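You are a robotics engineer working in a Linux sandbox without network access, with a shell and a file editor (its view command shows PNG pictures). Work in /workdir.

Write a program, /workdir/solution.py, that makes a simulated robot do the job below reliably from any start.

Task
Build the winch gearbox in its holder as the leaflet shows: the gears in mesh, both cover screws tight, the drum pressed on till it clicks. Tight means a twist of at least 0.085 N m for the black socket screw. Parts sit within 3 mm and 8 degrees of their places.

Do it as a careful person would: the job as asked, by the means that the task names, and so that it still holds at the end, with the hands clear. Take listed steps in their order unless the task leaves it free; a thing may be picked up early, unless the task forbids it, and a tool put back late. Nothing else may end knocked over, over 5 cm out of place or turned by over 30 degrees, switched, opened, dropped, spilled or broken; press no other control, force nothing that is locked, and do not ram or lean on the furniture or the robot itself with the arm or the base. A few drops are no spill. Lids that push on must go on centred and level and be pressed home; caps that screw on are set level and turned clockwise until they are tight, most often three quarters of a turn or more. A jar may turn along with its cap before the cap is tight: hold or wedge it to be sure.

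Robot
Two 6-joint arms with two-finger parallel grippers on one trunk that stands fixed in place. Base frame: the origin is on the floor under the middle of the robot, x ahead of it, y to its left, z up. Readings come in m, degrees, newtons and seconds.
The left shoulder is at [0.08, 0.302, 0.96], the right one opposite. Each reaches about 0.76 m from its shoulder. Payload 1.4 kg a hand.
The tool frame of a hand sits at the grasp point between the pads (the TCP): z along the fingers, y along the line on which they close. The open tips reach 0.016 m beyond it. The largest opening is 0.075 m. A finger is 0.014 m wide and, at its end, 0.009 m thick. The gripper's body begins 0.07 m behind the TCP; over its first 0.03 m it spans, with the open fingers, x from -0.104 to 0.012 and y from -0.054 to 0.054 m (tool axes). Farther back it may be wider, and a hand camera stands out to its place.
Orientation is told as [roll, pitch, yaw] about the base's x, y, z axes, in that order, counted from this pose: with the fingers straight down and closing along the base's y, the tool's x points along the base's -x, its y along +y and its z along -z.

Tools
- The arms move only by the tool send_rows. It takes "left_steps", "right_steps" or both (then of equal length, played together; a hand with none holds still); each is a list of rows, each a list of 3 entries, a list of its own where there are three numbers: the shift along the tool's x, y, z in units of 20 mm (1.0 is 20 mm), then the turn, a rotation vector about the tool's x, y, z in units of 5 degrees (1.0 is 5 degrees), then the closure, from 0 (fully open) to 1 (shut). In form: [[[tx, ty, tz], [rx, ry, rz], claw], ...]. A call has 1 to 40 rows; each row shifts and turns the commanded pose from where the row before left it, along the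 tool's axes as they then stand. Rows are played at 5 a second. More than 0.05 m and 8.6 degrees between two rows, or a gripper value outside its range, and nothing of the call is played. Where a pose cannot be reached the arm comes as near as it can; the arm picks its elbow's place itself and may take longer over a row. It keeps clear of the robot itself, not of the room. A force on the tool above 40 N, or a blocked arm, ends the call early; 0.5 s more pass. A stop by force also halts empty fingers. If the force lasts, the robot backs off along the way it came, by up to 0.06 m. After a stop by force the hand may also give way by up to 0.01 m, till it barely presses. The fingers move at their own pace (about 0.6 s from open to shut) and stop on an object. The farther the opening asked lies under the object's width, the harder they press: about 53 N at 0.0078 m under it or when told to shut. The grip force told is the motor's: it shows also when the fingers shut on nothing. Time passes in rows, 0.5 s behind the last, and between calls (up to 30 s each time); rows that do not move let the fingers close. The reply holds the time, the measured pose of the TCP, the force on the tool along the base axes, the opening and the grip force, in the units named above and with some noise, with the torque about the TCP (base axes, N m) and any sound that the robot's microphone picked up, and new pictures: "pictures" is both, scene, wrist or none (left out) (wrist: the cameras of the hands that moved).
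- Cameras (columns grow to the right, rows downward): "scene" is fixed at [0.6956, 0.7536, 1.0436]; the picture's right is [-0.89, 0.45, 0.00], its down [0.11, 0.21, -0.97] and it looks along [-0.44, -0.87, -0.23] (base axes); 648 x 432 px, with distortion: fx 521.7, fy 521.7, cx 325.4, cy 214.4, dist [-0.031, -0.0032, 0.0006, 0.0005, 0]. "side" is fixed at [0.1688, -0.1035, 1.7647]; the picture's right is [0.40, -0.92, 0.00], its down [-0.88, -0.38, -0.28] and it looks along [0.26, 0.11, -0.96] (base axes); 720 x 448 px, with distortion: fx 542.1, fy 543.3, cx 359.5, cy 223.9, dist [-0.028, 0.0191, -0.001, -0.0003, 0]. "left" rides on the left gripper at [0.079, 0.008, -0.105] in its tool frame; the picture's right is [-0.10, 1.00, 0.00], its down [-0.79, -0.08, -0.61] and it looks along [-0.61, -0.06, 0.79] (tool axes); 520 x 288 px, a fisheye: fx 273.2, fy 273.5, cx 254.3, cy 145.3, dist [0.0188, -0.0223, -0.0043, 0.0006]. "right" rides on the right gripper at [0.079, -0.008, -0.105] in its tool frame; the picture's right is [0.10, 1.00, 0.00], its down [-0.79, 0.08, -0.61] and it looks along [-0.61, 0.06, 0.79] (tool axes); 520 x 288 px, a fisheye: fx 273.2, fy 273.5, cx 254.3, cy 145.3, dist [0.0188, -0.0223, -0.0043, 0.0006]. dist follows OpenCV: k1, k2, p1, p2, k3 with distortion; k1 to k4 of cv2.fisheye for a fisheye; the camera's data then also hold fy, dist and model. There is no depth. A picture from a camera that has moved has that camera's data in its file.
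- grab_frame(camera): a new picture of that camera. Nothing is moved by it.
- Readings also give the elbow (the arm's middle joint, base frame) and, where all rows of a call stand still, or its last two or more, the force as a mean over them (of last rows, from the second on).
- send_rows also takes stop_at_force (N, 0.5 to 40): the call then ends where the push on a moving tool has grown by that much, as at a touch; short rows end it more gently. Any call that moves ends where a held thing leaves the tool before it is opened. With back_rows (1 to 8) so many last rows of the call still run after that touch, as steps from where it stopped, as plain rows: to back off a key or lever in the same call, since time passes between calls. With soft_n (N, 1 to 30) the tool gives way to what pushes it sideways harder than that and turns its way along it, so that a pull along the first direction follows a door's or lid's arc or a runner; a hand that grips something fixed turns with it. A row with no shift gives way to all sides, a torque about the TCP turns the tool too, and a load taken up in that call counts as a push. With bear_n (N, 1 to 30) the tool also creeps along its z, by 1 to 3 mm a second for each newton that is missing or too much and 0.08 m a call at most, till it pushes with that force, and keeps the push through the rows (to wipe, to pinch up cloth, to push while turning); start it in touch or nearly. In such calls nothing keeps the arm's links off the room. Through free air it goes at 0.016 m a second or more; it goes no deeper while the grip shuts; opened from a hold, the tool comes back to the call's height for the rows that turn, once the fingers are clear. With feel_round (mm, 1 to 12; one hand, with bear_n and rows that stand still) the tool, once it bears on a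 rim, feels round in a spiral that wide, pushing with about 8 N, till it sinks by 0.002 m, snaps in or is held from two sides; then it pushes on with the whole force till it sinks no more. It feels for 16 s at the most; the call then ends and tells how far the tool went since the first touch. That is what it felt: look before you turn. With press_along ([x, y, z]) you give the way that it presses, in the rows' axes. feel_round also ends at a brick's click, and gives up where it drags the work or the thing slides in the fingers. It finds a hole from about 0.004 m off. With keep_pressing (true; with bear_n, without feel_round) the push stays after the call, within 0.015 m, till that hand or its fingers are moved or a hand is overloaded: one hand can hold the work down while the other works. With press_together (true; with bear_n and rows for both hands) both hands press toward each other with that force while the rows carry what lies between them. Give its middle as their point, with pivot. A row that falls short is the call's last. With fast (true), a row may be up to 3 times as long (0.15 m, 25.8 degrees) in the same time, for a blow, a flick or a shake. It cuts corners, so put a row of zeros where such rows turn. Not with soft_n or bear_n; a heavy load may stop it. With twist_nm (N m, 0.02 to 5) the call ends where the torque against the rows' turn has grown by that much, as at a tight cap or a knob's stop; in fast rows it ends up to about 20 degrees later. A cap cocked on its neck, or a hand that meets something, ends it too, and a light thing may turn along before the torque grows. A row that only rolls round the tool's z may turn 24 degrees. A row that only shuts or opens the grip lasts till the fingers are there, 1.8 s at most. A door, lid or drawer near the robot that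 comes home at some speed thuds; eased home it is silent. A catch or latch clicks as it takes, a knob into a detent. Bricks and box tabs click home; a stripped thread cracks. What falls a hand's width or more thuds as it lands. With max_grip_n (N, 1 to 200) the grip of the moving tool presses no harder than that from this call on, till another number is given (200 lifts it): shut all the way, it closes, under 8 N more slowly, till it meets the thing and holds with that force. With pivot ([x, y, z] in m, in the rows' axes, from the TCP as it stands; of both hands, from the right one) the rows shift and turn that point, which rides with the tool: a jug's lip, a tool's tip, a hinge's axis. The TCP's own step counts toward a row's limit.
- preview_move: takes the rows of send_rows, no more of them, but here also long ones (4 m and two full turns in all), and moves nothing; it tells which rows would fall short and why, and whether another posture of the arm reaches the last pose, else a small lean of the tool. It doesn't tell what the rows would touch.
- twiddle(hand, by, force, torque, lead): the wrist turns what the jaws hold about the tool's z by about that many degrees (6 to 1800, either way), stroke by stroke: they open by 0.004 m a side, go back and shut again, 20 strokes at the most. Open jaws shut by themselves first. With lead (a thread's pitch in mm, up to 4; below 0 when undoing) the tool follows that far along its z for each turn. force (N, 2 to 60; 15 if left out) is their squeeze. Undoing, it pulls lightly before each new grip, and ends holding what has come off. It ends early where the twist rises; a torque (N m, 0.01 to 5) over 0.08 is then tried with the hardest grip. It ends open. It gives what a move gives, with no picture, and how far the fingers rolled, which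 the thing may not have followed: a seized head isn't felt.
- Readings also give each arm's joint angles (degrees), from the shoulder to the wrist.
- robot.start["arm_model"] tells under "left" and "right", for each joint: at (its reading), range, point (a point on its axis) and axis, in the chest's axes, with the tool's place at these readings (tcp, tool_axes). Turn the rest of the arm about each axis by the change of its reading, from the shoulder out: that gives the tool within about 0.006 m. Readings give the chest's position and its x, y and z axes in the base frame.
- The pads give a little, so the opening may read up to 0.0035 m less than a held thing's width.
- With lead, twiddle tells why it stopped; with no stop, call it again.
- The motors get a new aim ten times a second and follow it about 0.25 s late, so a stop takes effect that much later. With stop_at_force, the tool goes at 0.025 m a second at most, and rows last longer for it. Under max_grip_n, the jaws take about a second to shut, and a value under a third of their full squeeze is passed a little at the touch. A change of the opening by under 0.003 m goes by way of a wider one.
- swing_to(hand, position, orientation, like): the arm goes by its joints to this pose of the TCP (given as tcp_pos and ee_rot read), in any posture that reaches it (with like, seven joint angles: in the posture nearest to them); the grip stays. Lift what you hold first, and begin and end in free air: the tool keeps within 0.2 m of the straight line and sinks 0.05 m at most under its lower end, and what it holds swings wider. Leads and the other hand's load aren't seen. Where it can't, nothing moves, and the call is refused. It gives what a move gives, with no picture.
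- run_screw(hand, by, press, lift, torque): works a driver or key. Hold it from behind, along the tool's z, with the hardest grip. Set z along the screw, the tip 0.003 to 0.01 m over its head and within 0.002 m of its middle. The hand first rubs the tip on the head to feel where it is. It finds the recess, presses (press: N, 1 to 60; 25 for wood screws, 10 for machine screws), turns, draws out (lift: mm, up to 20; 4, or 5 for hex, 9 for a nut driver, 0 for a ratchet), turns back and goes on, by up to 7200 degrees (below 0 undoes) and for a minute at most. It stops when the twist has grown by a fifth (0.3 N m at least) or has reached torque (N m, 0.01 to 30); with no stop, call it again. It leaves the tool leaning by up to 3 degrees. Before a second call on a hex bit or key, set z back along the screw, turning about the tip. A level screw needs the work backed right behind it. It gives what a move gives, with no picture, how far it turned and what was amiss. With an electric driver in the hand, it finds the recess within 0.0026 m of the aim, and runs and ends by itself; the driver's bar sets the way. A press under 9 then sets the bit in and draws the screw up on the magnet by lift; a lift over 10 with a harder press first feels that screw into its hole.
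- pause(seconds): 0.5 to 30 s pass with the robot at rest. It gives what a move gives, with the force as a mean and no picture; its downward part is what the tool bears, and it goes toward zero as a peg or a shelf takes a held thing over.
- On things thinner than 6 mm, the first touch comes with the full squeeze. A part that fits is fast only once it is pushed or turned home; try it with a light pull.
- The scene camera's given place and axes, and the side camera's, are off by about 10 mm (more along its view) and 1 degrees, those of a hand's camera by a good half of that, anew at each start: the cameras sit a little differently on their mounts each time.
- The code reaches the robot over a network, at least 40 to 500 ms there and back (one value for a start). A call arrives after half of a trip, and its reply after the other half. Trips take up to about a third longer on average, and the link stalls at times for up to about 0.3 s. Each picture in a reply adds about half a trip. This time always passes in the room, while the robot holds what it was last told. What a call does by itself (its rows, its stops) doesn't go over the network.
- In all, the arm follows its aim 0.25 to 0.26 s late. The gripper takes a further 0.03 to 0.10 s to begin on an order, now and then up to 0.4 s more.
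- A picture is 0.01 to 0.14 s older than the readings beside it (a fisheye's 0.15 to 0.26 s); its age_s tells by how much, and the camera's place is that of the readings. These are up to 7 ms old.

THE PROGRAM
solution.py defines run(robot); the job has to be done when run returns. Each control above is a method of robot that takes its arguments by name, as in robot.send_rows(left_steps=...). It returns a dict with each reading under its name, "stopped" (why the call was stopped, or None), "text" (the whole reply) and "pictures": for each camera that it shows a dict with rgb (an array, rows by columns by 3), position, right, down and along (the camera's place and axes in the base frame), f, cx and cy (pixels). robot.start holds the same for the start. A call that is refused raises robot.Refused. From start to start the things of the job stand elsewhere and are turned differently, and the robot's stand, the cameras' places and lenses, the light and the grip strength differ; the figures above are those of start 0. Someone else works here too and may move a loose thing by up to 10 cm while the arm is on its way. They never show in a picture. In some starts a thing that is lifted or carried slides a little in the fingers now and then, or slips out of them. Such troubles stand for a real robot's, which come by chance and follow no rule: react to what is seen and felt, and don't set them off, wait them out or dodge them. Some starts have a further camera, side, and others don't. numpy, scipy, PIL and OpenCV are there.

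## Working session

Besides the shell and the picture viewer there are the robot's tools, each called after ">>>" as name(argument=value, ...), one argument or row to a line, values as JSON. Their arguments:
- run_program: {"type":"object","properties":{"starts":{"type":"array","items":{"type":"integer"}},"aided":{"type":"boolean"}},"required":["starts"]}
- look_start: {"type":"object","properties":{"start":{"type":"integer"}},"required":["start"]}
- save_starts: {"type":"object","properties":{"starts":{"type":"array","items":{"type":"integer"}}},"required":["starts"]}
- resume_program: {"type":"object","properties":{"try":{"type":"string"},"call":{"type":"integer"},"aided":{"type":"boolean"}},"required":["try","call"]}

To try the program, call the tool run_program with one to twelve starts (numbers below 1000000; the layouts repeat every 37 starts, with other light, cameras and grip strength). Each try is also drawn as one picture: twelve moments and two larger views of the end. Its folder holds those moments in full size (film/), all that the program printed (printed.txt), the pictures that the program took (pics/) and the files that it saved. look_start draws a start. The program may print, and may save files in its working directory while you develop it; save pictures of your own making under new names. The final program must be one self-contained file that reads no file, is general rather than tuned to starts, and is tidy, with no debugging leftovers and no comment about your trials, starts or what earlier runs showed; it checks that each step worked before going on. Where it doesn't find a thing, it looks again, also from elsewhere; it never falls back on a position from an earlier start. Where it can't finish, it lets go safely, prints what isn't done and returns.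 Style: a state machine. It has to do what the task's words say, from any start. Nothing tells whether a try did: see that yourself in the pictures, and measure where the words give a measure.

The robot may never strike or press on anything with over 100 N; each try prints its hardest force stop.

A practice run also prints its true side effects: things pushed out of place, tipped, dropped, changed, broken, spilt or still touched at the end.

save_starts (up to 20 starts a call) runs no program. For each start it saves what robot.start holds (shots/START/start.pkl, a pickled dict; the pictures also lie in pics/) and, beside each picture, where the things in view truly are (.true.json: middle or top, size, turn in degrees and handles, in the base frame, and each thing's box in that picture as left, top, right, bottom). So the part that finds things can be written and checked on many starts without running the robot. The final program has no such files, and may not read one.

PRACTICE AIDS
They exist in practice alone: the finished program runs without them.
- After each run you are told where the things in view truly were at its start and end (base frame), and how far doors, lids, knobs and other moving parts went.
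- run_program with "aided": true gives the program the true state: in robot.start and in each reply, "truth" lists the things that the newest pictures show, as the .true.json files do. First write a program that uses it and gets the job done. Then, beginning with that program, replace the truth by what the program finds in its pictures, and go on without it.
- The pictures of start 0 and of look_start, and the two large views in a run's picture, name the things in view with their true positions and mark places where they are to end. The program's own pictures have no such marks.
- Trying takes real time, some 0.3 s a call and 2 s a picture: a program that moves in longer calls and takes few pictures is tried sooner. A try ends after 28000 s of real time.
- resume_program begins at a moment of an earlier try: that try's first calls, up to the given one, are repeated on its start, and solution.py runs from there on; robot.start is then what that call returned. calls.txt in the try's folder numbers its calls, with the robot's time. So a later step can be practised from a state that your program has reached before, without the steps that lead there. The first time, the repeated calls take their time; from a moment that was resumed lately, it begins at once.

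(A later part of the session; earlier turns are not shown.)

```bash
cd /workdir && sed -n 520,667p src/h_job.py; cat dev/jobdev.py dev/harness.py ex/e23.py
```

```text
        shot = self.arm.look()
        self.see_case(shot)
        share = self.measure(shot, thing.shape.outline, thing.pose, freedom((1, 1, 0.5), (0.5, 0.5, 1)), 2)[1]
        if thing.kind in SHAFTS + ('spacer', 'blue gear'):
            top = self.bench.case @ Pose([0, place, SHAFT_TOPS[place]])
            lean, stands = shaft_top(shot, top)
            self.bench.leans[place] = 0.8 * lean * (stands > 0.35)
            if thing.kind in SHAFTS:
                share = stands
            elif stands < 0.3 and self.feel_over(top.p, 0, 5 * MM, 0) < -5 * MM:
                print(f'the shaft has toppled with the {thing.kind}')
                return self.finish
        return self.fasten if max(share, thing.likeness(shot)[0]) > 0.3 else self.feel

    def fasten(self):
        return self.take_again if self.thing.kind == 'drum' and not self.arm.clicked else self.done

    # ---- states: turning a screw ----

    def reach_screw(self):
        """Sees the screw from both ends of a stroke, and puts the open fingers around its head."""
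        step = self.todo[0]
        screw = self.thing = self.bench.at_place(step.place)[-1]
        arm, *self.stroke = plan_turning(self.arms, self.bench, screw)
        self.use(arm)
        arm.claw, fits = 1 - ROUND_HEAD / OPENING, []
        for yaw in self.stroke[::-1]:
            self.travel(head_grasp(screw.pose.p, yaw, 0.025))
            shot = arm.look()
            self.see_case(shot)
            screw.pose = self.bench.case @ Pose([0, step.place, SCREW_HOME + self.sticking_out()])
            fits.append(self.measure(shot, above(screw.shape, 9 * MM), screw.pose, freedom((1, 1, 0), (1.5, 1.5, 0.3))))
        seen, share = max(fits, key=lambda fit: fit[1])
        if share < 0.35 and self.troubles:
            self.bench.fitted.remove(screw)
            self.todo.insert(0, step._replace(work='fit'))
            screw.turned, self.stroke = 0.0, None
            return self.search
        beside = share > 0.5 and not screw.turned and norm(seen.p - screw.pose.p) > 1.5 * MM
        for gap in (10 * MM, 3 * MM):
            self.descend(head_grasp((seen if beside else screw.pose).p, self.stroke[0], gap + 0.7 * self.sticking_out()))
        return self.run_down

    def sticking_out(self):
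        """How far the head of the screw is over the cover, by the turns that it has had."""
        return 3 * MM * max(0.0, 1 - self.thing.turned / RUN_DOWN)

    def run_down(self):
        """Turns the screw stroke by stroke, with a light grip on its head."""
        arm, screw, (first, last) = self.arm, self.thing, self.stroke
        starting = self.todo[0].work == 'start'
        while screw.turned < (STARTED if starting else RUN_DOWN):
            gap = 3 * MM + 0.7 * self.sticking_out()
            arm.move(head_grasp(screw.pose.p, last, gap), opening=0, max_grip_n=15)
            self.check_grip()
            screw.turned += first - last
            arm.move(head_grasp(screw.pose.p, first, gap), opening=ROUND_HEAD, learn=0.4)
        return self.done if starting else self.tighten

    def tighten(self):
        """Twists the screw with the full grip, till two strokes have met the torque."""
        arm, (first, last), stops = self.arm, self.stroke, 0
        for _ in np.arange(0, RUN_DOWN, first - last):
            arm.move(head_grasp(self.thing.pose.p, first), opening=ROUND_HEAD, learn=0.4)
            arm.set_opening(0, max_grip_n=200)
            self.check_grip()
            stops += arm.twist(first - last, TIGHT)
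            if stops == 2:
                arm.set_opening(ROUND_HEAD)
                return self.check_screw
        self.thing.turned = 0.0
        raise Trouble('the screw does not get tight')

    def check_screw(self):
        """Sees whether the head of the screw is down on the cover."""
        screw = self.thing
        self.rise(0.025)
        shot = self.arm.look()
        self.see_case(shot)
        screw.pose = self.bench.case @ Pose([0, self.todo[0].place, SCREW_HOME])
        pose, share = self.measure(shot, above(screw.shape, 9 * MM), screw.pose, freedom((1, 1, 0), (0.3, 0.3, 2)))
        if share > 0.4 and pose.p[2] > screw.pose.p[2] + 2 * MM and self.troubles < 2:
            screw.turned = STARTED
            raise Trouble('the head of the screw is not down')
        return self.done

    def done(self):
        self.todo.pop(0)
        self.troubles = self.plans = 0
        self.stroke = None
        return self.choose

    # ---- states: when something went wrong, and the end ----

    def recover(self):
        """Sees what there is in the hand and in the case, and where to go on from there."""
        plan, thing, arm = self.plan, self.thing, self.arm
        if not self.bench.case:
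            return self.orient
        if self.stroke:
            arm.set_opening(ROUND_HEAD)
            return self.choose
        if thing is None or plan is None and self.troubles % 2:
            for arm in self.arms:
                arm.barred = []
            return self.survey
        if plan is None:
            return self.search
        if self.held and arm.width > plan.width - 4.5 * MM:
            if not plan.step:
                arm.barred.append(plan.goal @ self.held.inv())
            return self.carry if thing.kind in SHAFTS else self.put_aside
        carried, self.held = self.held and self.part, None
        arm.set_opening(plan.opening)
        if carried:
            thing.pose = Pose(at(carried.p, TABLE))
            beside = norm((carried.p - plan.goal.p)[:2]) if plan.step else np.inf
            if beside < 6 * MM and carried.p[2] < TABLE + plan.step.entry - PECK:
                self.bench.fitted.append(thing)
                return self.feel
            self.under = self.bench.seat_of(plan.step) if beside < 0.02 else None
        elif thing in self.bench.fitted:
            self.bench.fitted.remove(thing)
            self.under = thing.pose = self.bench.seat_of(plan.step)
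        elif thing in self.bench.loose:
            arm.barred.append(plan.grasp())
        return self.search

    def put_aside(self):
        """Chooses a place on the mat for the part in the hand, so that it can be gripped anew."""
        plan = self.plan
        self.thing.pose, plan.width = self.part, self.arm.width + 1.5 * MM
        goal = next(places_aside(plan, self.held, self.bench, self.bench.relief()), None)
        if goal:
            plan.goal, plan.step = goal, None
        return self.carry

    def finish(self):
        if self.held:
            self.arm.touch(self.height, 8)
        if self.held or self.stroke:
            self.let_go()
        self.go_toward(view_of(self.arm, PARK))
        return None


def run(robot):
    Job(robot).run()
# ---- logging wrappers ----
def _truth(kind, p):
    c = [t for t in REC.truth or [] if all(w in t['name'] for w in kind.split())]
    t = min(c, key=lambda t: norm(np.array(t['centre']) - p)) if c else None
    return t and (t['centre'], t['tilt'], t['yaw'])
def _sounds(r): return ' | '.join(l for l in r['text'].split('\n') if not any(k in l for k in ('left_', 'right_', 'chest', 't: ', 'joints allow', 'stopped in')))
def _state(name):
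    f = getattr(Job, name)
    def g(self):
        L('==', name, self.todo[0].kind if self.todo else '')
        try: nxt = f(self)
        except Trouble as e: L('!! TROUBLE', e); raise
        if name == 'choose' and self.plan and self.todo:
            p = self.plan; L('   plan', p.thing.kind, mm(p.thing.pose.p), p.arm.hand, p.angles, mm(p.opening), 'goal', mm(p.goal.p), round((p.goal @ p.held().inv()).yaw), 'step' if p.step else 'ASIDE', p.merit, 'BLIND' * bool(p.blind), 'tilt', round((p.goal @ p.held().inv()).tilt))
        if name in ('search', 'examine'):
            t = self.thing; L('   found', t.kind, mm(t.middle), round(t.pose.yaw), round(t.lean), _truth(t.kind, t.middle), nxt.__name__)
        if name == 'survey':
            b = self.bench; L('   case', mm(b.case.p), b.case.yaw, 'block', b.block and mm(b.block.p), *[f'{t.kind}{"~" * int(not t.upright)} {np.round(t.pose.p * 1e3).astype(int)}' for t in b.loose])
        return nxt
    g.__name__ = name; setattr(Job, name, g)
STATES = 'orient survey search examine choose approach grip carry set_down thread seat feel inspect take_again reach_screw run_down tighten check_screw press recover put_aside finish'.split()
_measure = Job.measure
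def _m(self, shot, outline, pose, cov, search=2.0):
    out, share = _measure(self, shot, outline, pose, cov, search); who = sys._getframe(1).f_code.co_name
    L('     ', who, mm(out.p), 'd', dm(out.minus(pose)), f'share {share:.2f}', '' if shot.located else 'UNLOCATED', _truth(self.thing.kind, out.p) or '' if who != 'see_case' else '')
    if who != 'see_case':
        big = np.ptp(outline(UP)[0], axis=0).max() > .06; zoomed(shot, [(outline, out)], who, 165 if big else 70)
    return out, share
Job.measure = _m
_send = Arm.send
def _s(self, rows, aim, **k):
    if REC.t > CAP[0]: L('## CAP'); raise ValueError('cap')
    r = _send(self, rows, aim, **k); who = [sys._getframe(i).f_code.co_name for i in (1, 2, 3)]
    if who[0] == 'snap': return r
    p = (self.pose @ JOB.held).p if JOB.held else self.pose.p
    near = JOB.held and JOB.plan.step and JOB.bench.case.inv() @ p - [0, JOB.plan.step.place, 0]
    L('        ', who[2] if who[1] == 'sink' else '', who[1], who[0], len(rows), ('rel', mm(near)) if JOB.held and JOB.plan.step and norm(near[:2]) < .02 else mm(p), 'F', self.force.round(0), 'w', mm(self.width), 'STOP' * bool(r), ('T', self.value('wrist_torque')[2], round(self.pose.yaw)) if who[0] == 'twist' or who[1] == 'run_down' else '', _sounds(self.reply)[:300])
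    return r
Arm.send = _s
_look = Arm.look
def _l(self, picture=None):
    fresh = picture is None
    if fresh: picture = self.snap(); was = self.pose
    s = _look(self, picture); who = sys._getframe(1).f_code.co_name
    if fresh:
        rel = JOB.held and JOB.plan.step and who == 'thread' and mm(JOB.bench.case.inv() @ JOB.part.p - [0, JOB.plan.step.place, 0])
        L('      look', who, mm(self.pose.p - was.p), '' if s.located else 'UNLOCATED', rel if isinstance(rel, np.ndarray) else '')
    return s
Arm.look = _l
_sb = Job.see_block
def _sb1(self, shot):
    was = self.thing.pose.p; o = _sb(self, shot); L('      see_block', o, mm(self.thing.pose.p), mm(self.thing.pose.p - was), _truth(self.thing.kind, was)); return o
Job.see_block = _sb1
JOB = None; SKIP = (); _skips = [0]
def dev_main(robot):
    global JOB
    for n in STATES:
        if hasattr(Job, n): _state(n)
    JOB = Job(robot)
    if SKIP:
        f = Job.survey
        def survey(self):
            n = f(self); self.todo = [s for k, s in enumerate(LEAFLET) if k not in SKIP]; Job.survey = f; return n
        Job.survey = survey
    JOB.run()
def skip_failures(most=3):
    _recover = Job.recover
    def recover(self):
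        nxt = _recover(self)
        if not self.held and self.troubles > most:
            L('## SKIP STEP'); self.arm.set_opening(.05); self.plan = None; self.troubles = self.plans = 0; self.todo.pop(0); _skips[0] += 1
            return self.choose if _skips[0] < 4 else self.finish
        return nxt
    Job.recover = recover
CAP = [1900]
_lk = Thing.likeness
def _lk1(self, shot):
    o = _lk(self, shot)
    if sys._getframe(1).f_code.co_name in ('inspect', 'see_thing'): L('      likeness', o[0])
    return o
Thing.likeness = _lk1
_st = shaft_top
def shaft_top(shot, up):
    o = _st(shot, up); L('      shaft_top', mm(o[0]), o[1], _truth('steel shaft', up.p - UP * .025)); return o


# ---- dev only ----
import pickle, sys, io, time, traceback
np.set_printoptions(precision=4, suppress=True, linewidth=200)
_G = globals()
class Rec:
    def __init__(s, robot):
        s.r = robot; s.log = [('start', {}, robot.start)]; s.Refused = robot.Refused; s.start = robot.start
        s.base = 0; s.f = open('log.pkl', 'wb'); pickle.dump(s.log[0], s.f); s.n = 0; s.t = 0; s.truth = {}
    def __getattr__(s, n):
        def f(**k):
            try:
                o = getattr(s.r, n)(**k)
            finally:
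                s.n += 1
            pickle.dump((n, k, o), s.f); s.f.flush()
            if s.f.tell() > 33e6: s.f = open(f'log{s.n:05d}.pkl', 'wb')
            s.t = o.get('t', s.t)
            if o.get('truth'): s.truth = o['truth']
            if o.get('stopped') and 'changed by' not in o['stopped']: L('   STOP', o['stopped'][:120])
            return o
        return f
_logf = open('log.txt', 'w'); REC = None
def L(*a):
    print(f'{REC.base+REC.n:4d} {REC.t:6.1f}', *[f'{v:.2f}' if isinstance(v, (float, np.floating)) else v for v in a], file=_logf, flush=True)
def mm(v): return np.round(np.asarray(v) * 1e3, 1)
def dm(v): return np.round(np.asarray(v) * ([57.3] * 3 + [1e3] * 3), 1)
class _P(pickle.Pickler):
    def persistent_id(s, o):
        if o is REC: return 'robot'
        if isinstance(o, type) and _G.get(o.__name__) is o: return 'c:' + o.__name__
        if callable(o) and _G.get(getattr(o, '__name__', '')) is o: return 'c:' + o.__name__
        for k, v in SHAPES.items():
            if o is v: return 's:' + k
    def reducer_override(s, o):
        if not isinstance(o, type) and _G.get(type(o).__name__) is type(o) and not isinstance(o, BaseException):
            return object.__new__, (type(o),), o.__dict__
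        return NotImplemented
class _U(pickle.Unpickler):
    def persistent_load(s, k):
        return REC if k == 'robot' else _G[k[2:]] if k[0] == 'c' else SHAPES[k[2:]]
def checkpoint(state, note=''):
    n = REC.base + REC.n
    with open(f'state_{n}.pkl', 'wb') as f: _P(f).dump(state)
    L('== checkpoint', note)
def restore(run, n):
    REC.base = n
    return _U(open(f'/workdir/runs/{run}/state_{n}.pkl', 'rb')).load()
_npic = [0]
def show(s, pts=(), name='', zoom=2, box=None):
    im = np.clip((s.rgb / 255) ** 0.75 * 255, 0, 255)
    x0, y0, x1, y1 = [int(v) for v in (box if box is not None else (0, 0, 520, 288))]
    im = cv2.warpAffine(im, np.array([[zoom, 0, -x0 * zoom], [0, zoom, -y0 * zoom]], float), (int((x1 - x0) * zoom), int((y1 - y0) * zoom)), flags=cv2.INTER_CUBIC)
    im = np.ascontiguousarray(np.clip(im, 0, 255).astype(np.uint8))
    for P, col in zip(pts, [(255, 255, 0), (255, 0, 255), (0, 255, 255)] * 9):
        for q in (s.project(P).reshape(-1, 2) - [x0, y0]) * zoom: cv2.circle(im, (int(round(q[0])), int(round(q[1]))), 1 if zoom > 2.5 else 0, col, -1)
    cv2.putText(im, f'{REC.base+REC.n} {name}', (2, 12), 0, .45, (255, 255, 255))
    cv2.imwrite(f'my_{REC.base+REC.n:04d}_{_npic[0]}.png', im[..., ::-1]); _npic[0] += 1
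def drawn(s, outline, pose): return pose @ outline(pose.inv() @ s.pose.p)[0]
def zoomed(s, items, name='', half=55):
    pts = [drawn(s, o, p) for o, p in items]; c = s.project(pts[0].mean(0))
    show(s, pts, name, 165 / half, (c[0] - half, c[1] - half, c[0] + half, c[1] + half))
def run(robot):
    global REC
    REC = Rec(robot)
    try:
        dev_main(REC)
    except Exception:
        L(traceback.format_exc()); print(traceback.format_exc()[-600:])
CAP[0] = 2000
_done = Job.done
def _d(self):
    T = REC.truth or []; c = [t for t in T if 'gearbox case' in t['name']]
    for t in T if c else ():
        d = np.array(t['centre']) - c[0]['centre']
        if abs(d[0]) < .03 and abs(d[1]) < .07 and t['tilt'] > 20 and any(w in t['name'] for w in ('bush', 'shaft')):
            L('## BROKEN', t['name'], mm(d), t['tilt']); raise ValueError('broken')
    return _done(self)
Job.done = _d
```

```bash
cd /workdir && cat src/f_bench.py
```

```text
# --------------------------------------------------------------------------
# Finding what is on the table
# --------------------------------------------------------------------------

WOOD = ('beech', 'table', 'bronze')
DARK = ('black', 'grey', 'dusk')
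PURPLE = ('purple', 'dusk')
STEEL = ('grey', 'white', 'black', 'glass')
COLOURS_OF = {'bush': ('bronze',), 'short shaft': STEEL, 'long shaft': STEEL, 'spacer': DARK,
              'orange gear': ('orange',), 'pinion': ('white', 'grey'), 'blue gear': ('blue',),
              'cover': ('glass',), 'screw': DARK, 'drum': ('red',)}
BOX_TOP = 75 * MM                   # the height that is assumed of other things on the table
CELL = 2 * MM
CELLS = np.stack(np.meshgrid(*(c + (np.arange(n // 2) + 0.5) * CELL for c, n in zip(Relief.CORNER, Relief.SIZE)),
                             [0.0], indexing='ij'), -1)[:, :, 0]


def cell_of(points):
    return tuple(np.clip(((points[..., :2] - Relief.CORNER) / CELL).astype(int), 0, np.array(CELLS.shape[:2]) - 1).T)


class Thing:
    """A part of the gearbox, and where it is."""

    def __init__(self, kind, pose):
        self.kind, self.pose = kind, pose
        self.examined = False       # whether it has been measured from two sides where it is
        self.turned = 0.0           # the degrees by which a screw has been turned in its hole

    @property
    def shape(self):
        return SHAPES[self.kind]

    def solids(self):
        return [self.pose @ solid for solid in self.shape.solids()]

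    @property
    def middle(self):
        return self.pose @ at((0, 0), self.shape.height / 2)

    @property
    def underside(self):
        return (self.pose @ self.shape.skin())[:, 2].min()

    @property
    def lean(self):
        return np.degrees(np.arccos(np.clip(self.pose.R[2, 2], -1, 1)))

    @property
    def upright(self):
        return self.lean < 8

    @property
    def in_block(self):
        return self.kind in SHAFTS and self.upright and abs(self.pose.p[2] - TABLE - HOLE_FLOOR) < 0.1 * MM

    def on_level(self, z):
        return Thing(self.kind, self.pose.shifted(UP * (z - self.underside)))

    def rested(self, z=TABLE):
        """Itself as it will lie when it is let go on a level face."""
        leans = LEANS[self.kind][int(self.lean > TIPPING.get(self.kind, 180)):]
        lean = min(leans, key=lambda lean: abs(lean - self.lean))
        x, y, _ = self.pose.R[:, 2]
        return laid(self.kind, self.middle, np.degrees(np.arctan2(-y, -x)) if lean else self.pose.yaw, lean).on_level(z)

    def reverse(self):
        """Takes its other end for its foot."""
        self.pose = self.pose @ Pose([0, 0, self.shape.height], turn([np.pi, 0, 0]))

    def likeness(self, shot):
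        return likeness(shot, self.solids(), COLOURS_OF[self.kind])


def laid(kind, middle, yaw, lean):
    """A thing whose foot is swung from under its middle toward the heading yaw."""
    R = spin(yaw) @ turn([0, -np.radians(lean), 0])
    return Thing(kind, Pose(middle - R[:, 2] * SHAPES[kind].height / 2, R))


def bearings(kind, middle, leans):
    """A thing of this kind in all the ways in which it could lie with these leans."""
    return [laid(kind, middle, yaw, lean) for lean in leans for yaw in range(0, 360, 30 if lean % 180 else 360)]


def likeness(shot, solids, colours):
    """How well a silhouette agrees with the pixels of these colours, from 0 to 1.

    Also gives how many of its pixels are in view, their share, and how far the colours lie off it.
    """
    corners = shot.project(np.concatenate(solids))
    low = np.maximum(corners.min(0) - 8, 0).astype(int)
    high = np.minimum(corners.max(0) + 9, shot.hidden.shape[::-1]).astype(int)
    if (high - low < 12).any():
        return 0.0, 0, 0, np.zeros(2)
    crop = np.s_[low[1]:high[1], low[0]:high[0]]
    whole = shot.paint(solids)[crop]
    inside = whole & ~shot.hidden[crop]
    own = shot.coloured(colours, crop) & grown(whole, 4)
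    if inside.sum() < 0.25 * whole.sum() or not (own & inside).any():
        return 0.0, 0, 0, np.zeros(2)
    found = own | (inside & shot.coloured(STEEL, crop))
    offset = np.mean(np.nonzero(found), 1) - np.mean(np.nonzero(inside), 1)
    score = (found & inside).sum() / (found | inside).sum() * min(1, 1.6 * own[inside].mean())
    return score, inside.sum(), inside.sum() / whole.sum(), offset[::-1]


def agreement(shots, solids, colours):
    """The likeness in the two best of the pictures that show the solids large enough."""
    scores = [score * min(1, pixels / 60) for score, pixels, *_ in (likeness(s, solids, colours) for s in shots)]
    return np.mean(sorted(scores)[-2:])


def centred(shot, thing):
    """The thing, shifted on its level till it lies on its colour in the picture."""
    for _ in range(3):
        middle = thing.middle
        way = shot.on_level(shot.project(middle) + thing.likeness(shot)[3], middle[2]) - middle
        thing = Thing(thing.kind, thing.pose.shifted(way))
    return thing


def shaft_fit(shot, pose, doubt):
    """A shaft's pose in the block, the share of its edges found, and that of a long one's upper end."""
    pose, share = align(shot, above(SHAPES['short shaft'], BLOCK_TOP - HOLE_FLOOR + 2 * MM), pose,
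                        freedom((0.7, 0.7, 0), (doubt, doubt, 0)), 1.5)
    upper = above(SHAPES['long shaft'], SHAPES['short shaft'].height + 3 * MM)
    return pose, share, align(shot, upper, pose, freedom((0.3, 0.3, 0)))[1]


def shaft_top(shot, upright):
    """How far the top of a shaft in its bush leans from the pose upright, and the share of its edges found."""
    lever = upright.p[2] - TABLE - FLOOR
    leans = np.array([[1, 0, 0, 0, -lever, 0], [0, 1, 0, lever, 0, 0]]) * np.radians(1.8)
    pose, share = align(shot, above(Round([(3, -22, 0)]), -21 * MM), upright,
                        leans.T @ leans + freedom((0.3, 0.3, 0), (0.3, 0.3, 0)), 2.2)
    return at(pose.p - upright.p, 0), share


def match(shots, thing):
    """How well a thing agrees with all of these pictures."""
    scores = [score * np.sqrt(share) for score, _, share, _ in (thing.likeness(shot) for shot in shots)]
    return sum(scores) / (len(shots) + 0.3) - max(0, TABLE - thing.underside) / 0.02


def climb(shots, thing, free):
    """The pose near the thing's that agrees best with the pictures; if free, also in height and lean."""
    def moved(terms):
        return laid(thing.kind, terms[:3], *terms[3:])

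    terms = np.r_[thing.middle, thing.pose.yaw, thing.lean]
    steps = np.diag([MM, MM, MM * free, 5 * (free or thing.lean % 179 > 1), 5 * free])
    score = match(shots, thing)
    for scale in (3, 3, 1.5, 1.5, 0.7, 0.7, 0.3):
        for step in [way * step * scale for step in steps[steps.any(1)] for way in (1, -1)]:
            while (better := match(shots, moved(terms + step))) > score:
                score, terms = better, terms + step
    yaw, lean = terms[3], wrap(terms[4])
    return laid(thing.kind, terms[:3], yaw + 180 * (lean < 0), abs(lean))


def edge_share(shots, thing):
    """The share of its edges that the nearest pictures show."""
    return np.mean([align(shot, thing.shape.outline, centred(shot, thing).pose, freedom(shifts=(1, 1, 0)))[1]
                    for shot in nearest_views(shots, thing.middle[None])] or [0])


def top_view(shots, colours, z, farthest=0.5):
    """For each of CELLS, the share of the views that show these colours at that height; -1 if none."""
    votes, total = np.zeros((2,) + CELLS.shape[:2], np.float32)
    for shot in shots:
        way = CELLS + (UP * z - shot.pose.p)
        near = (norm(way) < farthest) & (way @ shot.pose.R[:, 2] > 0.5 * norm(way))
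        uv = shot.project(way[near] + shot.pose.p)
        seen = shot.shows(uv)
        near[near] = seen
        u, v = np.rint(uv[seen]).astype(int).T
        weight = norm(way[near]) ** -3
        votes[near] += weight * shot.coloured(colours)[v, u]
        total[near] += weight
    return np.where(total > 0, votes / (total + 1e-9), -1)


def find_slab(view, half):
    """The level frame of the rectangle that stands out best in a top view, and how well."""
    reach = int((norm(half) + 0.012) / CELL)
    spots = np.dstack(np.meshgrid(*[np.arange(-reach, reach + 1) * CELL] * 2, indexing='ij'))
    best = Pose([0, 0, TABLE]), 0.0
    for yaw in range(-90, 90, 3):
        beyond = (abs(spots @ spin(yaw)[:2, :2]) - half).max(2)
        inside, around = beyond < 0, (beyond > 0) & (beyond < 0.01)
        merit = cv2.filter2D(np.maximum(view, 0), -1, np.float32(inside / inside.sum() - around / around.sum()))
        if merit.max() > best[1]:
            best = Pose(at(CELLS[np.unravel_index(merit.argmax(), merit.shape)], TABLE), spin(yaw)), merit.max()
    return best


def nearest_views(shots, points):
    """The two pictures that show the points best."""
    rated = [(shot.shows(shot.project(points)).mean(), norm(shot.pose.p - points.mean(0)), shot) for shot in shots]
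    return [shot for share, _, shot in sorted(rated, key=lambda r: r[1] / (r[0] ** 2 + 1e-6))[:2] if share > 0.5]


def fit_slab(shots, outline, pose, turns=(0, 180)):
    """The best fit of an outline near a rough pose, which may be the wrong way round."""
    fits = []
    for yaw in turns:
        fit, shares = Pose(pose.p, spin(yaw) @ pose.R), [0.0]
        for k, shot in enumerate(nearest_views(shots, pose @ outline(UP)[0])):
            fit, share = align(shot, outline, fit, freedom((0, 0, 2), (3, 3, 0)), 0 if k else 2.5)
            shares.append(share)
        fits.append((fit, np.mean(shares[1:] or shares)))
    return max(fits, key=lambda fit: fit[1])


def find_case(shots):
    pose, merit = find_slab(top_view(shots, PURPLE, TABLE + FLOOR, 0.35), CASE_HALF)
    if merit < 0.3:
        return None
    pose, share = fit_slab(shots, case_outline, pose)
    filled = max(likeness(shot, [pose @ solid for solid in CASE_SOLIDS], PURPLE)[0] for shot in shots)
    return pose if share > 0.5 and filled > 0.8 else None


def covers(pose, half, point):
    return (abs((pose.inv() @ point)[:2]) < half).all()


class Bench:
    """The table as far as it is known: the case, the parts, and all that is in the way."""

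    def __init__(self):
        self.case = self.block = self.rest = None
        self.loose, self.fitted = [], []
        self.leans = {}             # by their places: how far the tops of the fitted shafts stand aside
        self.ground = np.zeros(CELLS.shape[:2], np.uint8)
        self.mat = self.bare = self.table = np.zeros(CELLS.shape[:2], bool)

    def fixtures(self):
        groups = (self.case, CASE_SOLIDS + HOLDER), (self.block, [BLOCK, KEY_STEM, KEY_HANDLE]), (self.rest, REST_BARS)
        return [TRUNK] + [pose @ solid for pose, solids in groups if pose for solid in solids]

    def relief(self, without=()):
        things = [thing for thing in self.loose + self.fitted if thing not in without]
        return Relief(self.ground, self.fixtures() + [solid for thing in things for solid in thing.solids()])

    def of_kind(self, kind):
        return [thing for thing in self.loose if thing.kind == kind]

    def seat_of(self, step):
        return self.case @ Pose([0, step.place, step.seat])

    def at_place(self, place):
        """The fitted parts on the axis at this place of the case."""
        axis = self.case @ at((0, place), 0)
        return [thing for thing in self.fitted if norm((thing.pose.p - axis)[:2]) < 4 * MM]

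    def with_moved(self, thing, there):
        """The bench as it would be with a loose thing at another place."""
        bench = copy.copy(self)
        bench.loose = [there if other is thing else other for other in self.loose]
        return bench

    def swap_names(self, thing, kind):
        """The thing has proved to be of this kind, so one that was taken for such is of its kind."""
        others = self.of_kind(kind)
        if others:
            others[0].kind, others[0].pose = thing.kind, Pose(at(others[0].middle, others[0].underside))
        thing.kind = kind
        self.loose.append(self.loose.pop(self.loose.index(thing)))

    def find_again(self, shots, lost, seat=None):
        """Looks for one thing in new pictures, also at a pose into which it may have dropped; whether it was found."""
        self.loose = [thing for thing in self.loose if thing is not lost]
        if lost.kind == 'cover':
            found = self.sight_cover(shots, seat)
        else:
            by_a_hole = lost.kind in SHAFTS and any(
                norm((self.block @ at((0, y), 0) - lost.pose.p)[:2]) < 5 * MM for y in BLOCK_HOLES if self.block)
            found = by_a_hole and self.sightings(shots, [lost.kind]) or self.sight_fallen(shots, lost.kind, lost, seat)
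        if found:
            lost.pose = found[0].pose
        self.loose.append(lost)
        return bool(found)

    def read(self, shots, wanted):
        """Takes in a round of pictures. wanted are the kinds of the parts that are not fitted yet."""
        self.read_ground(shots)
        self.read_block(shots)
        self.loose = self.sight_cover(shots) if 'cover' in wanted else []
        self.loose += self.sightings(shots, wanted)
        for kind in wanted:
            if kind != 'cover' and len(self.of_kind(kind)) < wanted.count(kind):
                self.loose += self.sight_fallen(shots, kind)

    def read_block(self, shots):
        """The block is found by the red key that stands at one of its ends."""
        key = find_slab(top_view(shots, ('red',), TABLE + KEY_HANDLE[:, 2].mean()), KEY_HANDLE.max(0)[:2] - (0, KEY_HOLE))[0]
        guesses = [key @ Pose([0, 0, 0], spin(yaw + half)) @ Pose([0, -KEY_HOLE, 0])
                   for yaw in (-6, -3, 0, 3, 6) for half in (0, 180)]
        fits = [fit_slab(shots, block_outline, guess, (0,)) for guess in guesses + [self.block] if guess]
        pose, share = max(fits, key=lambda fit: fit[1] + agreement(shots, [fit[0] @ BLOCK], WOOD))
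        if share > 0.25:
            self.block = pose

    def shafts_in_block(self, shots):
        """A rating for each length of shaft in each hole of the block that holds one."""
        for y in BLOCK_HOLES:
            pose = Pose(self.block @ at((0, y), HOLE_FLOOR))
            fits = [shaft_fit(shot, pose, 1) for shot in nearest_views(shots, pose.p[None] + UP * 0.04)]
            if fits and np.mean([fit[1] for fit in fits]) > 0.42:
                yield 1.5, Thing('short shaft', pose)
                yield 1.5 + np.mean([fit[2] for fit in fits]), Thing('long shaft', pose)

    def sight_cover(self, shots, seat=None):
        """The cover: on its rest, flat on the table, or near a seat."""
        found = [fit_slab(shots, SHAPES['cover'].outline, seat, (0,))] if seat else []
        found = [fit for fit in found if fit[1] > 0.45]
        for z in (REST_TOP, 0) if self.rest else (REST_TOP,):
            pose, merit = find_slab(top_view(shots, ('glass',), TABLE + z + 4 * MM), CASE_HALF)
            if merit > 0.3:
                found.append(fit_slab(shots, SHAPES['cover'].outline, pose.shifted(UP * z)))
        if not found:
            return []
        pose = max(found, key=lambda fit: fit[1])[0]
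        if abs(pose.p[2] - TABLE - REST_TOP) < MM:
            self.rest = pose.shifted(-UP * REST_TOP)
        return [Thing('cover', pose)]

    def read_ground(self, shots):
        """Maps the mat, the bare table, and the height of the large things that stand on it.

        Dark things count as boxes, with any paper that juts out from their top; white ones, like the
        leaflet, rise away from the robot.
        """
        teal, wood, dark, white = (top_view(shots, colours, MAT) for colours in
                                   (('mat',), ('table', 'beech'), DARK, ('white',)))
        _, patches, stats, _ = cv2.connectedComponentsWithStats(np.uint8(grown(grown(teal > 0.5, -2), 4)))
        if len(stats) < 2:
            raise Trouble('the cutting mat is not in view')
        self.mat = grown(patches == 1 + stats[1:, cv2.CC_STAT_AREA].argmax(), -2)
        self.bare = self.mat | (wood > 0.3)
        near, right = np.percentile(CELLS[self.bare][:, :2], 0.3, axis=0)
        other = (teal >= 0) & (teal + wood < 0.12) & (CELLS[..., 0] > near + 0.015) & (CELLS[..., 1] > right + 0.015)
        boxes = grown(grown(other & (dark > 0.5), -9), 9)
        _, patches = cv2.connectedComponents(np.uint8(grown(grown(other & ~boxes, -7), 7)))
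        slopes = (np.bincount(patches.ravel(), white.ravel() > 0.6) * CELL ** 2 > 0.003)[patches] & (patches > 0)
        slopes = grown(grown(slopes, 25), -25) & ~self.mat
        depth = np.zeros(slopes.shape)
        for k in range(1, len(depth)):
            depth[k] = np.where(slopes[k] | ((teal[k] < 0) & (depth[k - 1] > 0)), depth[k - 1] + CELL, 0)
        paper = grown(boxes, 15) & (top_view(shots, ('white',), TABLE + BOX_TOP) > 0.5)
        heights = np.maximum(np.where(depth > 0, 1.45 * depth + 8 * MM, 0), grown(boxes | paper, 4) * (BOX_TOP + 5 * MM))
        self.ground = np.minimum(heights / MM, 255).astype(np.uint8)
        self.bare &= ~slopes
        self.table = grown(grown(self.bare, 25), -25) & (self.ground == 0)

    def may_stand_at(self, point):
        """Whether a part is to be expected with its foot at this point, on the table or on the cover."""
        if point[2] > TABLE:
            return any(covers(cover.pose, CASE_HALF + 4 * MM, point) for cover in self.of_kind('cover'))
        taken = [(cover.pose, CASE_HALF) for cover in self.of_kind('cover')] + [(self.case, HOLDER_HALF), (self.block, BLOCK_HALF)]
        return not any(pose and covers(pose, half, point) for pose, half in taken)

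    def on_table(self, thing):
        """Whether the thing has bare table around it, or stands on the cover."""
        around = ring(thing.shape.radius + 9 * MM, 0, 24, thing.middle)[0]
        return thing.pose.p[2] > TABLE + 5 * MM or self.bare[cell_of(around)].mean() > 0.45

    def blobs(self, shots, kind):
        """Places for a thing of this kind under the blobs of its colour, each with its nearest picture."""
        shape, found = SHAPES[kind], []
        floors = {TABLE} | {cover.pose.p[2] + cover.shape.height for cover in self.of_kind('cover')}
        for shot in shots:
            mask = grown(grown(shot.coloured(COLOURS_OF[kind]), 1), -1)
            _, _, stats, centres = cv2.connectedComponentsWithStats(np.uint8(mask))
            for z in floors:
                feet = shot.on_level(centres[1:], z + shape.height / 2) - UP * shape.height / 2
                away = norm(feet - shot.pose.p)
                size = stats[1:, cv2.CC_STAT_AREA] * (away / shot.focal[0]) ** 2
                size /= shape.radius * (1.8 * shape.radius + shape.height)
                for k in np.nonzero((away < 0.42) & (size > 0.25) & (size < 2.5))[0]:
                    thing = Thing(kind, Pose(at(feet[k], z)))
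                    if self.may_stand_at(thing.pose.p) and self.on_table(thing):
                        found.append((away[k] / min(size[k], 0.7), thing, shot))
        kept = []
        for _, thing, shot in sorted(found, key=lambda blob: blob[0]):
            if sum(norm(thing.pose.p - other.pose.p) < 6 * MM for other, _ in kept) < 2:
                kept.append((thing, shot))
        return kept

    def sightings(self, shots, wanted):
        """The likeliest places of the wanted parts as they are laid out, apart from the known things."""
        rated = list(self.shafts_in_block(shots)) if self.block else []
        for kind in sorted(set(wanted) - {'cover', *SHAFTS}):
            for thing, shot in self.blobs(shots, kind):
                for bearing in bearings(kind, thing.middle, LEANS[kind][:2 if kind == 'screw' else 1]):
                    guess = centred(shot, bearing.on_level(thing.pose.p[2]))
                    if guess.likeness(shot)[0] < 0.35:
                        continue
                    if agreement(shots, guess.solids(), COLOURS_OF[kind]) > 0.3:
                        views = [view for view in shots if view.shows(view.project(guess.middle))]
                        rated.append((0.8 * edge_share(shots, guess) + 0.6 * match(views, guess)
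                                      - 0.05 * (not guess.upright), guess))
        found, wanted = [], list(wanted)
        for score, thing in sorted(rated, key=lambda pair: -pair[0]):
            apart = all(norm((thing.middle - other.middle)[:2]) > thing.shape.radius + other.shape.radius
                        for other in found + self.loose if other.kind != 'cover')
            if score > 0.35 and apart and thing.kind in wanted:
                wanted.remove(thing.kind)
                found.append(thing)
        return found

    def without_known(self, shot):
        """The picture with the colours of what is known to be there hidden, and with the glints on coloured parts."""
        glints = shot.coloured(STEEL) & ~grown(grown(shot.coloured(STEEL), -3), 4)
        groups = [(thing.solids(), ('grey', 'white', 'glass') if thing.kind == 'cover' else
                   COLOURS_OF[thing.kind] + STEEL * (COLOURS_OF[thing.kind][0] in STEEL + DARK))
                  for thing in self.loose + self.fitted]
        for pose, solids, colours in ((self.case, HOLDER, STEEL), (self.block, [BLOCK], WOOD), (self.rest, REST_BARS, WOOD),
                                      (self.block, [KEY_STEM, KEY_HANDLE], STEEL + ('red',))):
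            if pose:
                groups.append(([pose @ ((s[:, None] + s) / 2).reshape(-1, 3) for s in solids], colours))
        plain = copy.copy(shot)
        plain.labels = shot.labels
        for solids, colours in groups:
            plain.hidden = plain.hidden | grown(shot.paint(solids), 2) & (shot.coloured(colours) | glints)
        return plain

    def spots_of(self, shots, kind):
        """Points over the table at which the pictures agree on a blob of this kind's colour."""
        shape, spots = SHAPES[kind], []
        masks = [grown(grown(shot.coloured(COLOURS_OF[kind]), -1), 1) for shot in shots]
        blurred = [cv2.GaussianBlur(np.float32(mask), (0, 0), 2.5) for mask in masks]
        for shot, mask in zip(shots, masks):
            _, _, stats, centres = cv2.connectedComponentsWithStats(np.uint8(mask))
            for area, centre in zip(stats[1:, cv2.CC_STAT_AREA], centres[1:]):
                points = shot.on_level(centre, TABLE + np.arange(3, 78, 2) * MM)
                away = norm(points[0] - shot.pose.p)
                size = area * (away / shot.focal[0]) ** 2 / (shape.radius * (1.8 * shape.radius + shape.height))
                if away < 0.42 and 0.2 < size < 3 and self.table[cell_of(points[0])]:
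                    support = sum(sample(image, view.project(points)[None])[0] * view.shows(view.project(points))
                                  for view, image in zip(shots, blurred)) - 3 * (points[:, 2] - TABLE)
                    spots.append((support.max() * min(size, 0.7), points[support.argmax()]))
        kept = []
        for _, spot in sorted(spots, key=lambda spot: -spot[0]):
            if all(norm(spot - other) > 6 * MM for other in kept):
                kept.append(spot)
        return kept[:8]

    def buried(self, thing):
        """Whether the thing would be on the table in the midst of the case or the block."""
        return thing.underside < TABLE + 5 * MM and any(
            pose and covers(pose, half, thing.middle) for pose, half in ((self.case, CASE_HALF), (self.block, BLOCK_HALF)))

    def sight_fallen(self, shots, kind, last=None, seat=None):
        """A part that may lie anywhere and in any way, in a list; that is empty if none is in view.

        It is likeliest near where it was last, and it may have dropped into a seat.
        """
        def views_of(point):
            return sorted((shot for shot in shots if shot.shows(shot.project(point))
                           and relief.seen(shot.pose.p, point[None] + UP * 3 * MM)[0]),
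                          key=lambda shot: norm(shot.pose.p - point))[:3]

        relief, rated = self.relief(), []
        shots = [self.without_known(shot) for shot in shots]
        if seat:
            thing = Thing(kind, seat)
            views = views_of(seat @ at((0, 0), thing.shape.height))
            rated.append((match(views, thing) + edge_share(views, thing) + 0.05, thing))
        if last and (views := views_of(last.middle)):
            thing = climb(views, Thing(kind, last.pose), False)
            rated.append((match(views, thing) + edge_share(views, thing) + 0.03, thing))
        for spot in self.spots_of(shots, kind):
            views = views_of(spot)
            guesses = []
            for z in {TABLE, relief.under(spot, 1)} if views else ():
                for lean in LEANS[kind]:
                    starts = [centred(views[0], thing.on_level(z)) for thing in bearings(kind, spot, [lean])]
                    guesses.append(climb(views, max(starts, key=lambda thing: match(views, thing)), False))
            rated += [(match(views, thing) + edge_share(views, thing) - 0.04 * (not thing.upright), thing) for thing in guesses]
            if len(views) > 1:
                starts = bearings(kind, spot, LEANS[kind])
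                thing = climb(views, max(starts, key=lambda thing: match(views, thing)), True)
                skin = thing.pose @ thing.shape.skin()
                if relief.under(skin, 2).max() > max(thing.underside, TABLE) + 3 * MM and not self.ground[cell_of(skin)].any():
                    rated.append((match(views, thing) + max(edge_share(views, thing), 0.32) - 0.12, thing))
        rated = [(score - (norm((thing.middle - last.middle)[:2]) if last else 0), thing)
                 for score, thing in rated if score > 0.65 and self.table[cell_of(thing.middle)] and not self.buried(thing)]
        return [thing for _, thing in sorted(rated, key=lambda pair: -pair[0])[:1]]
```

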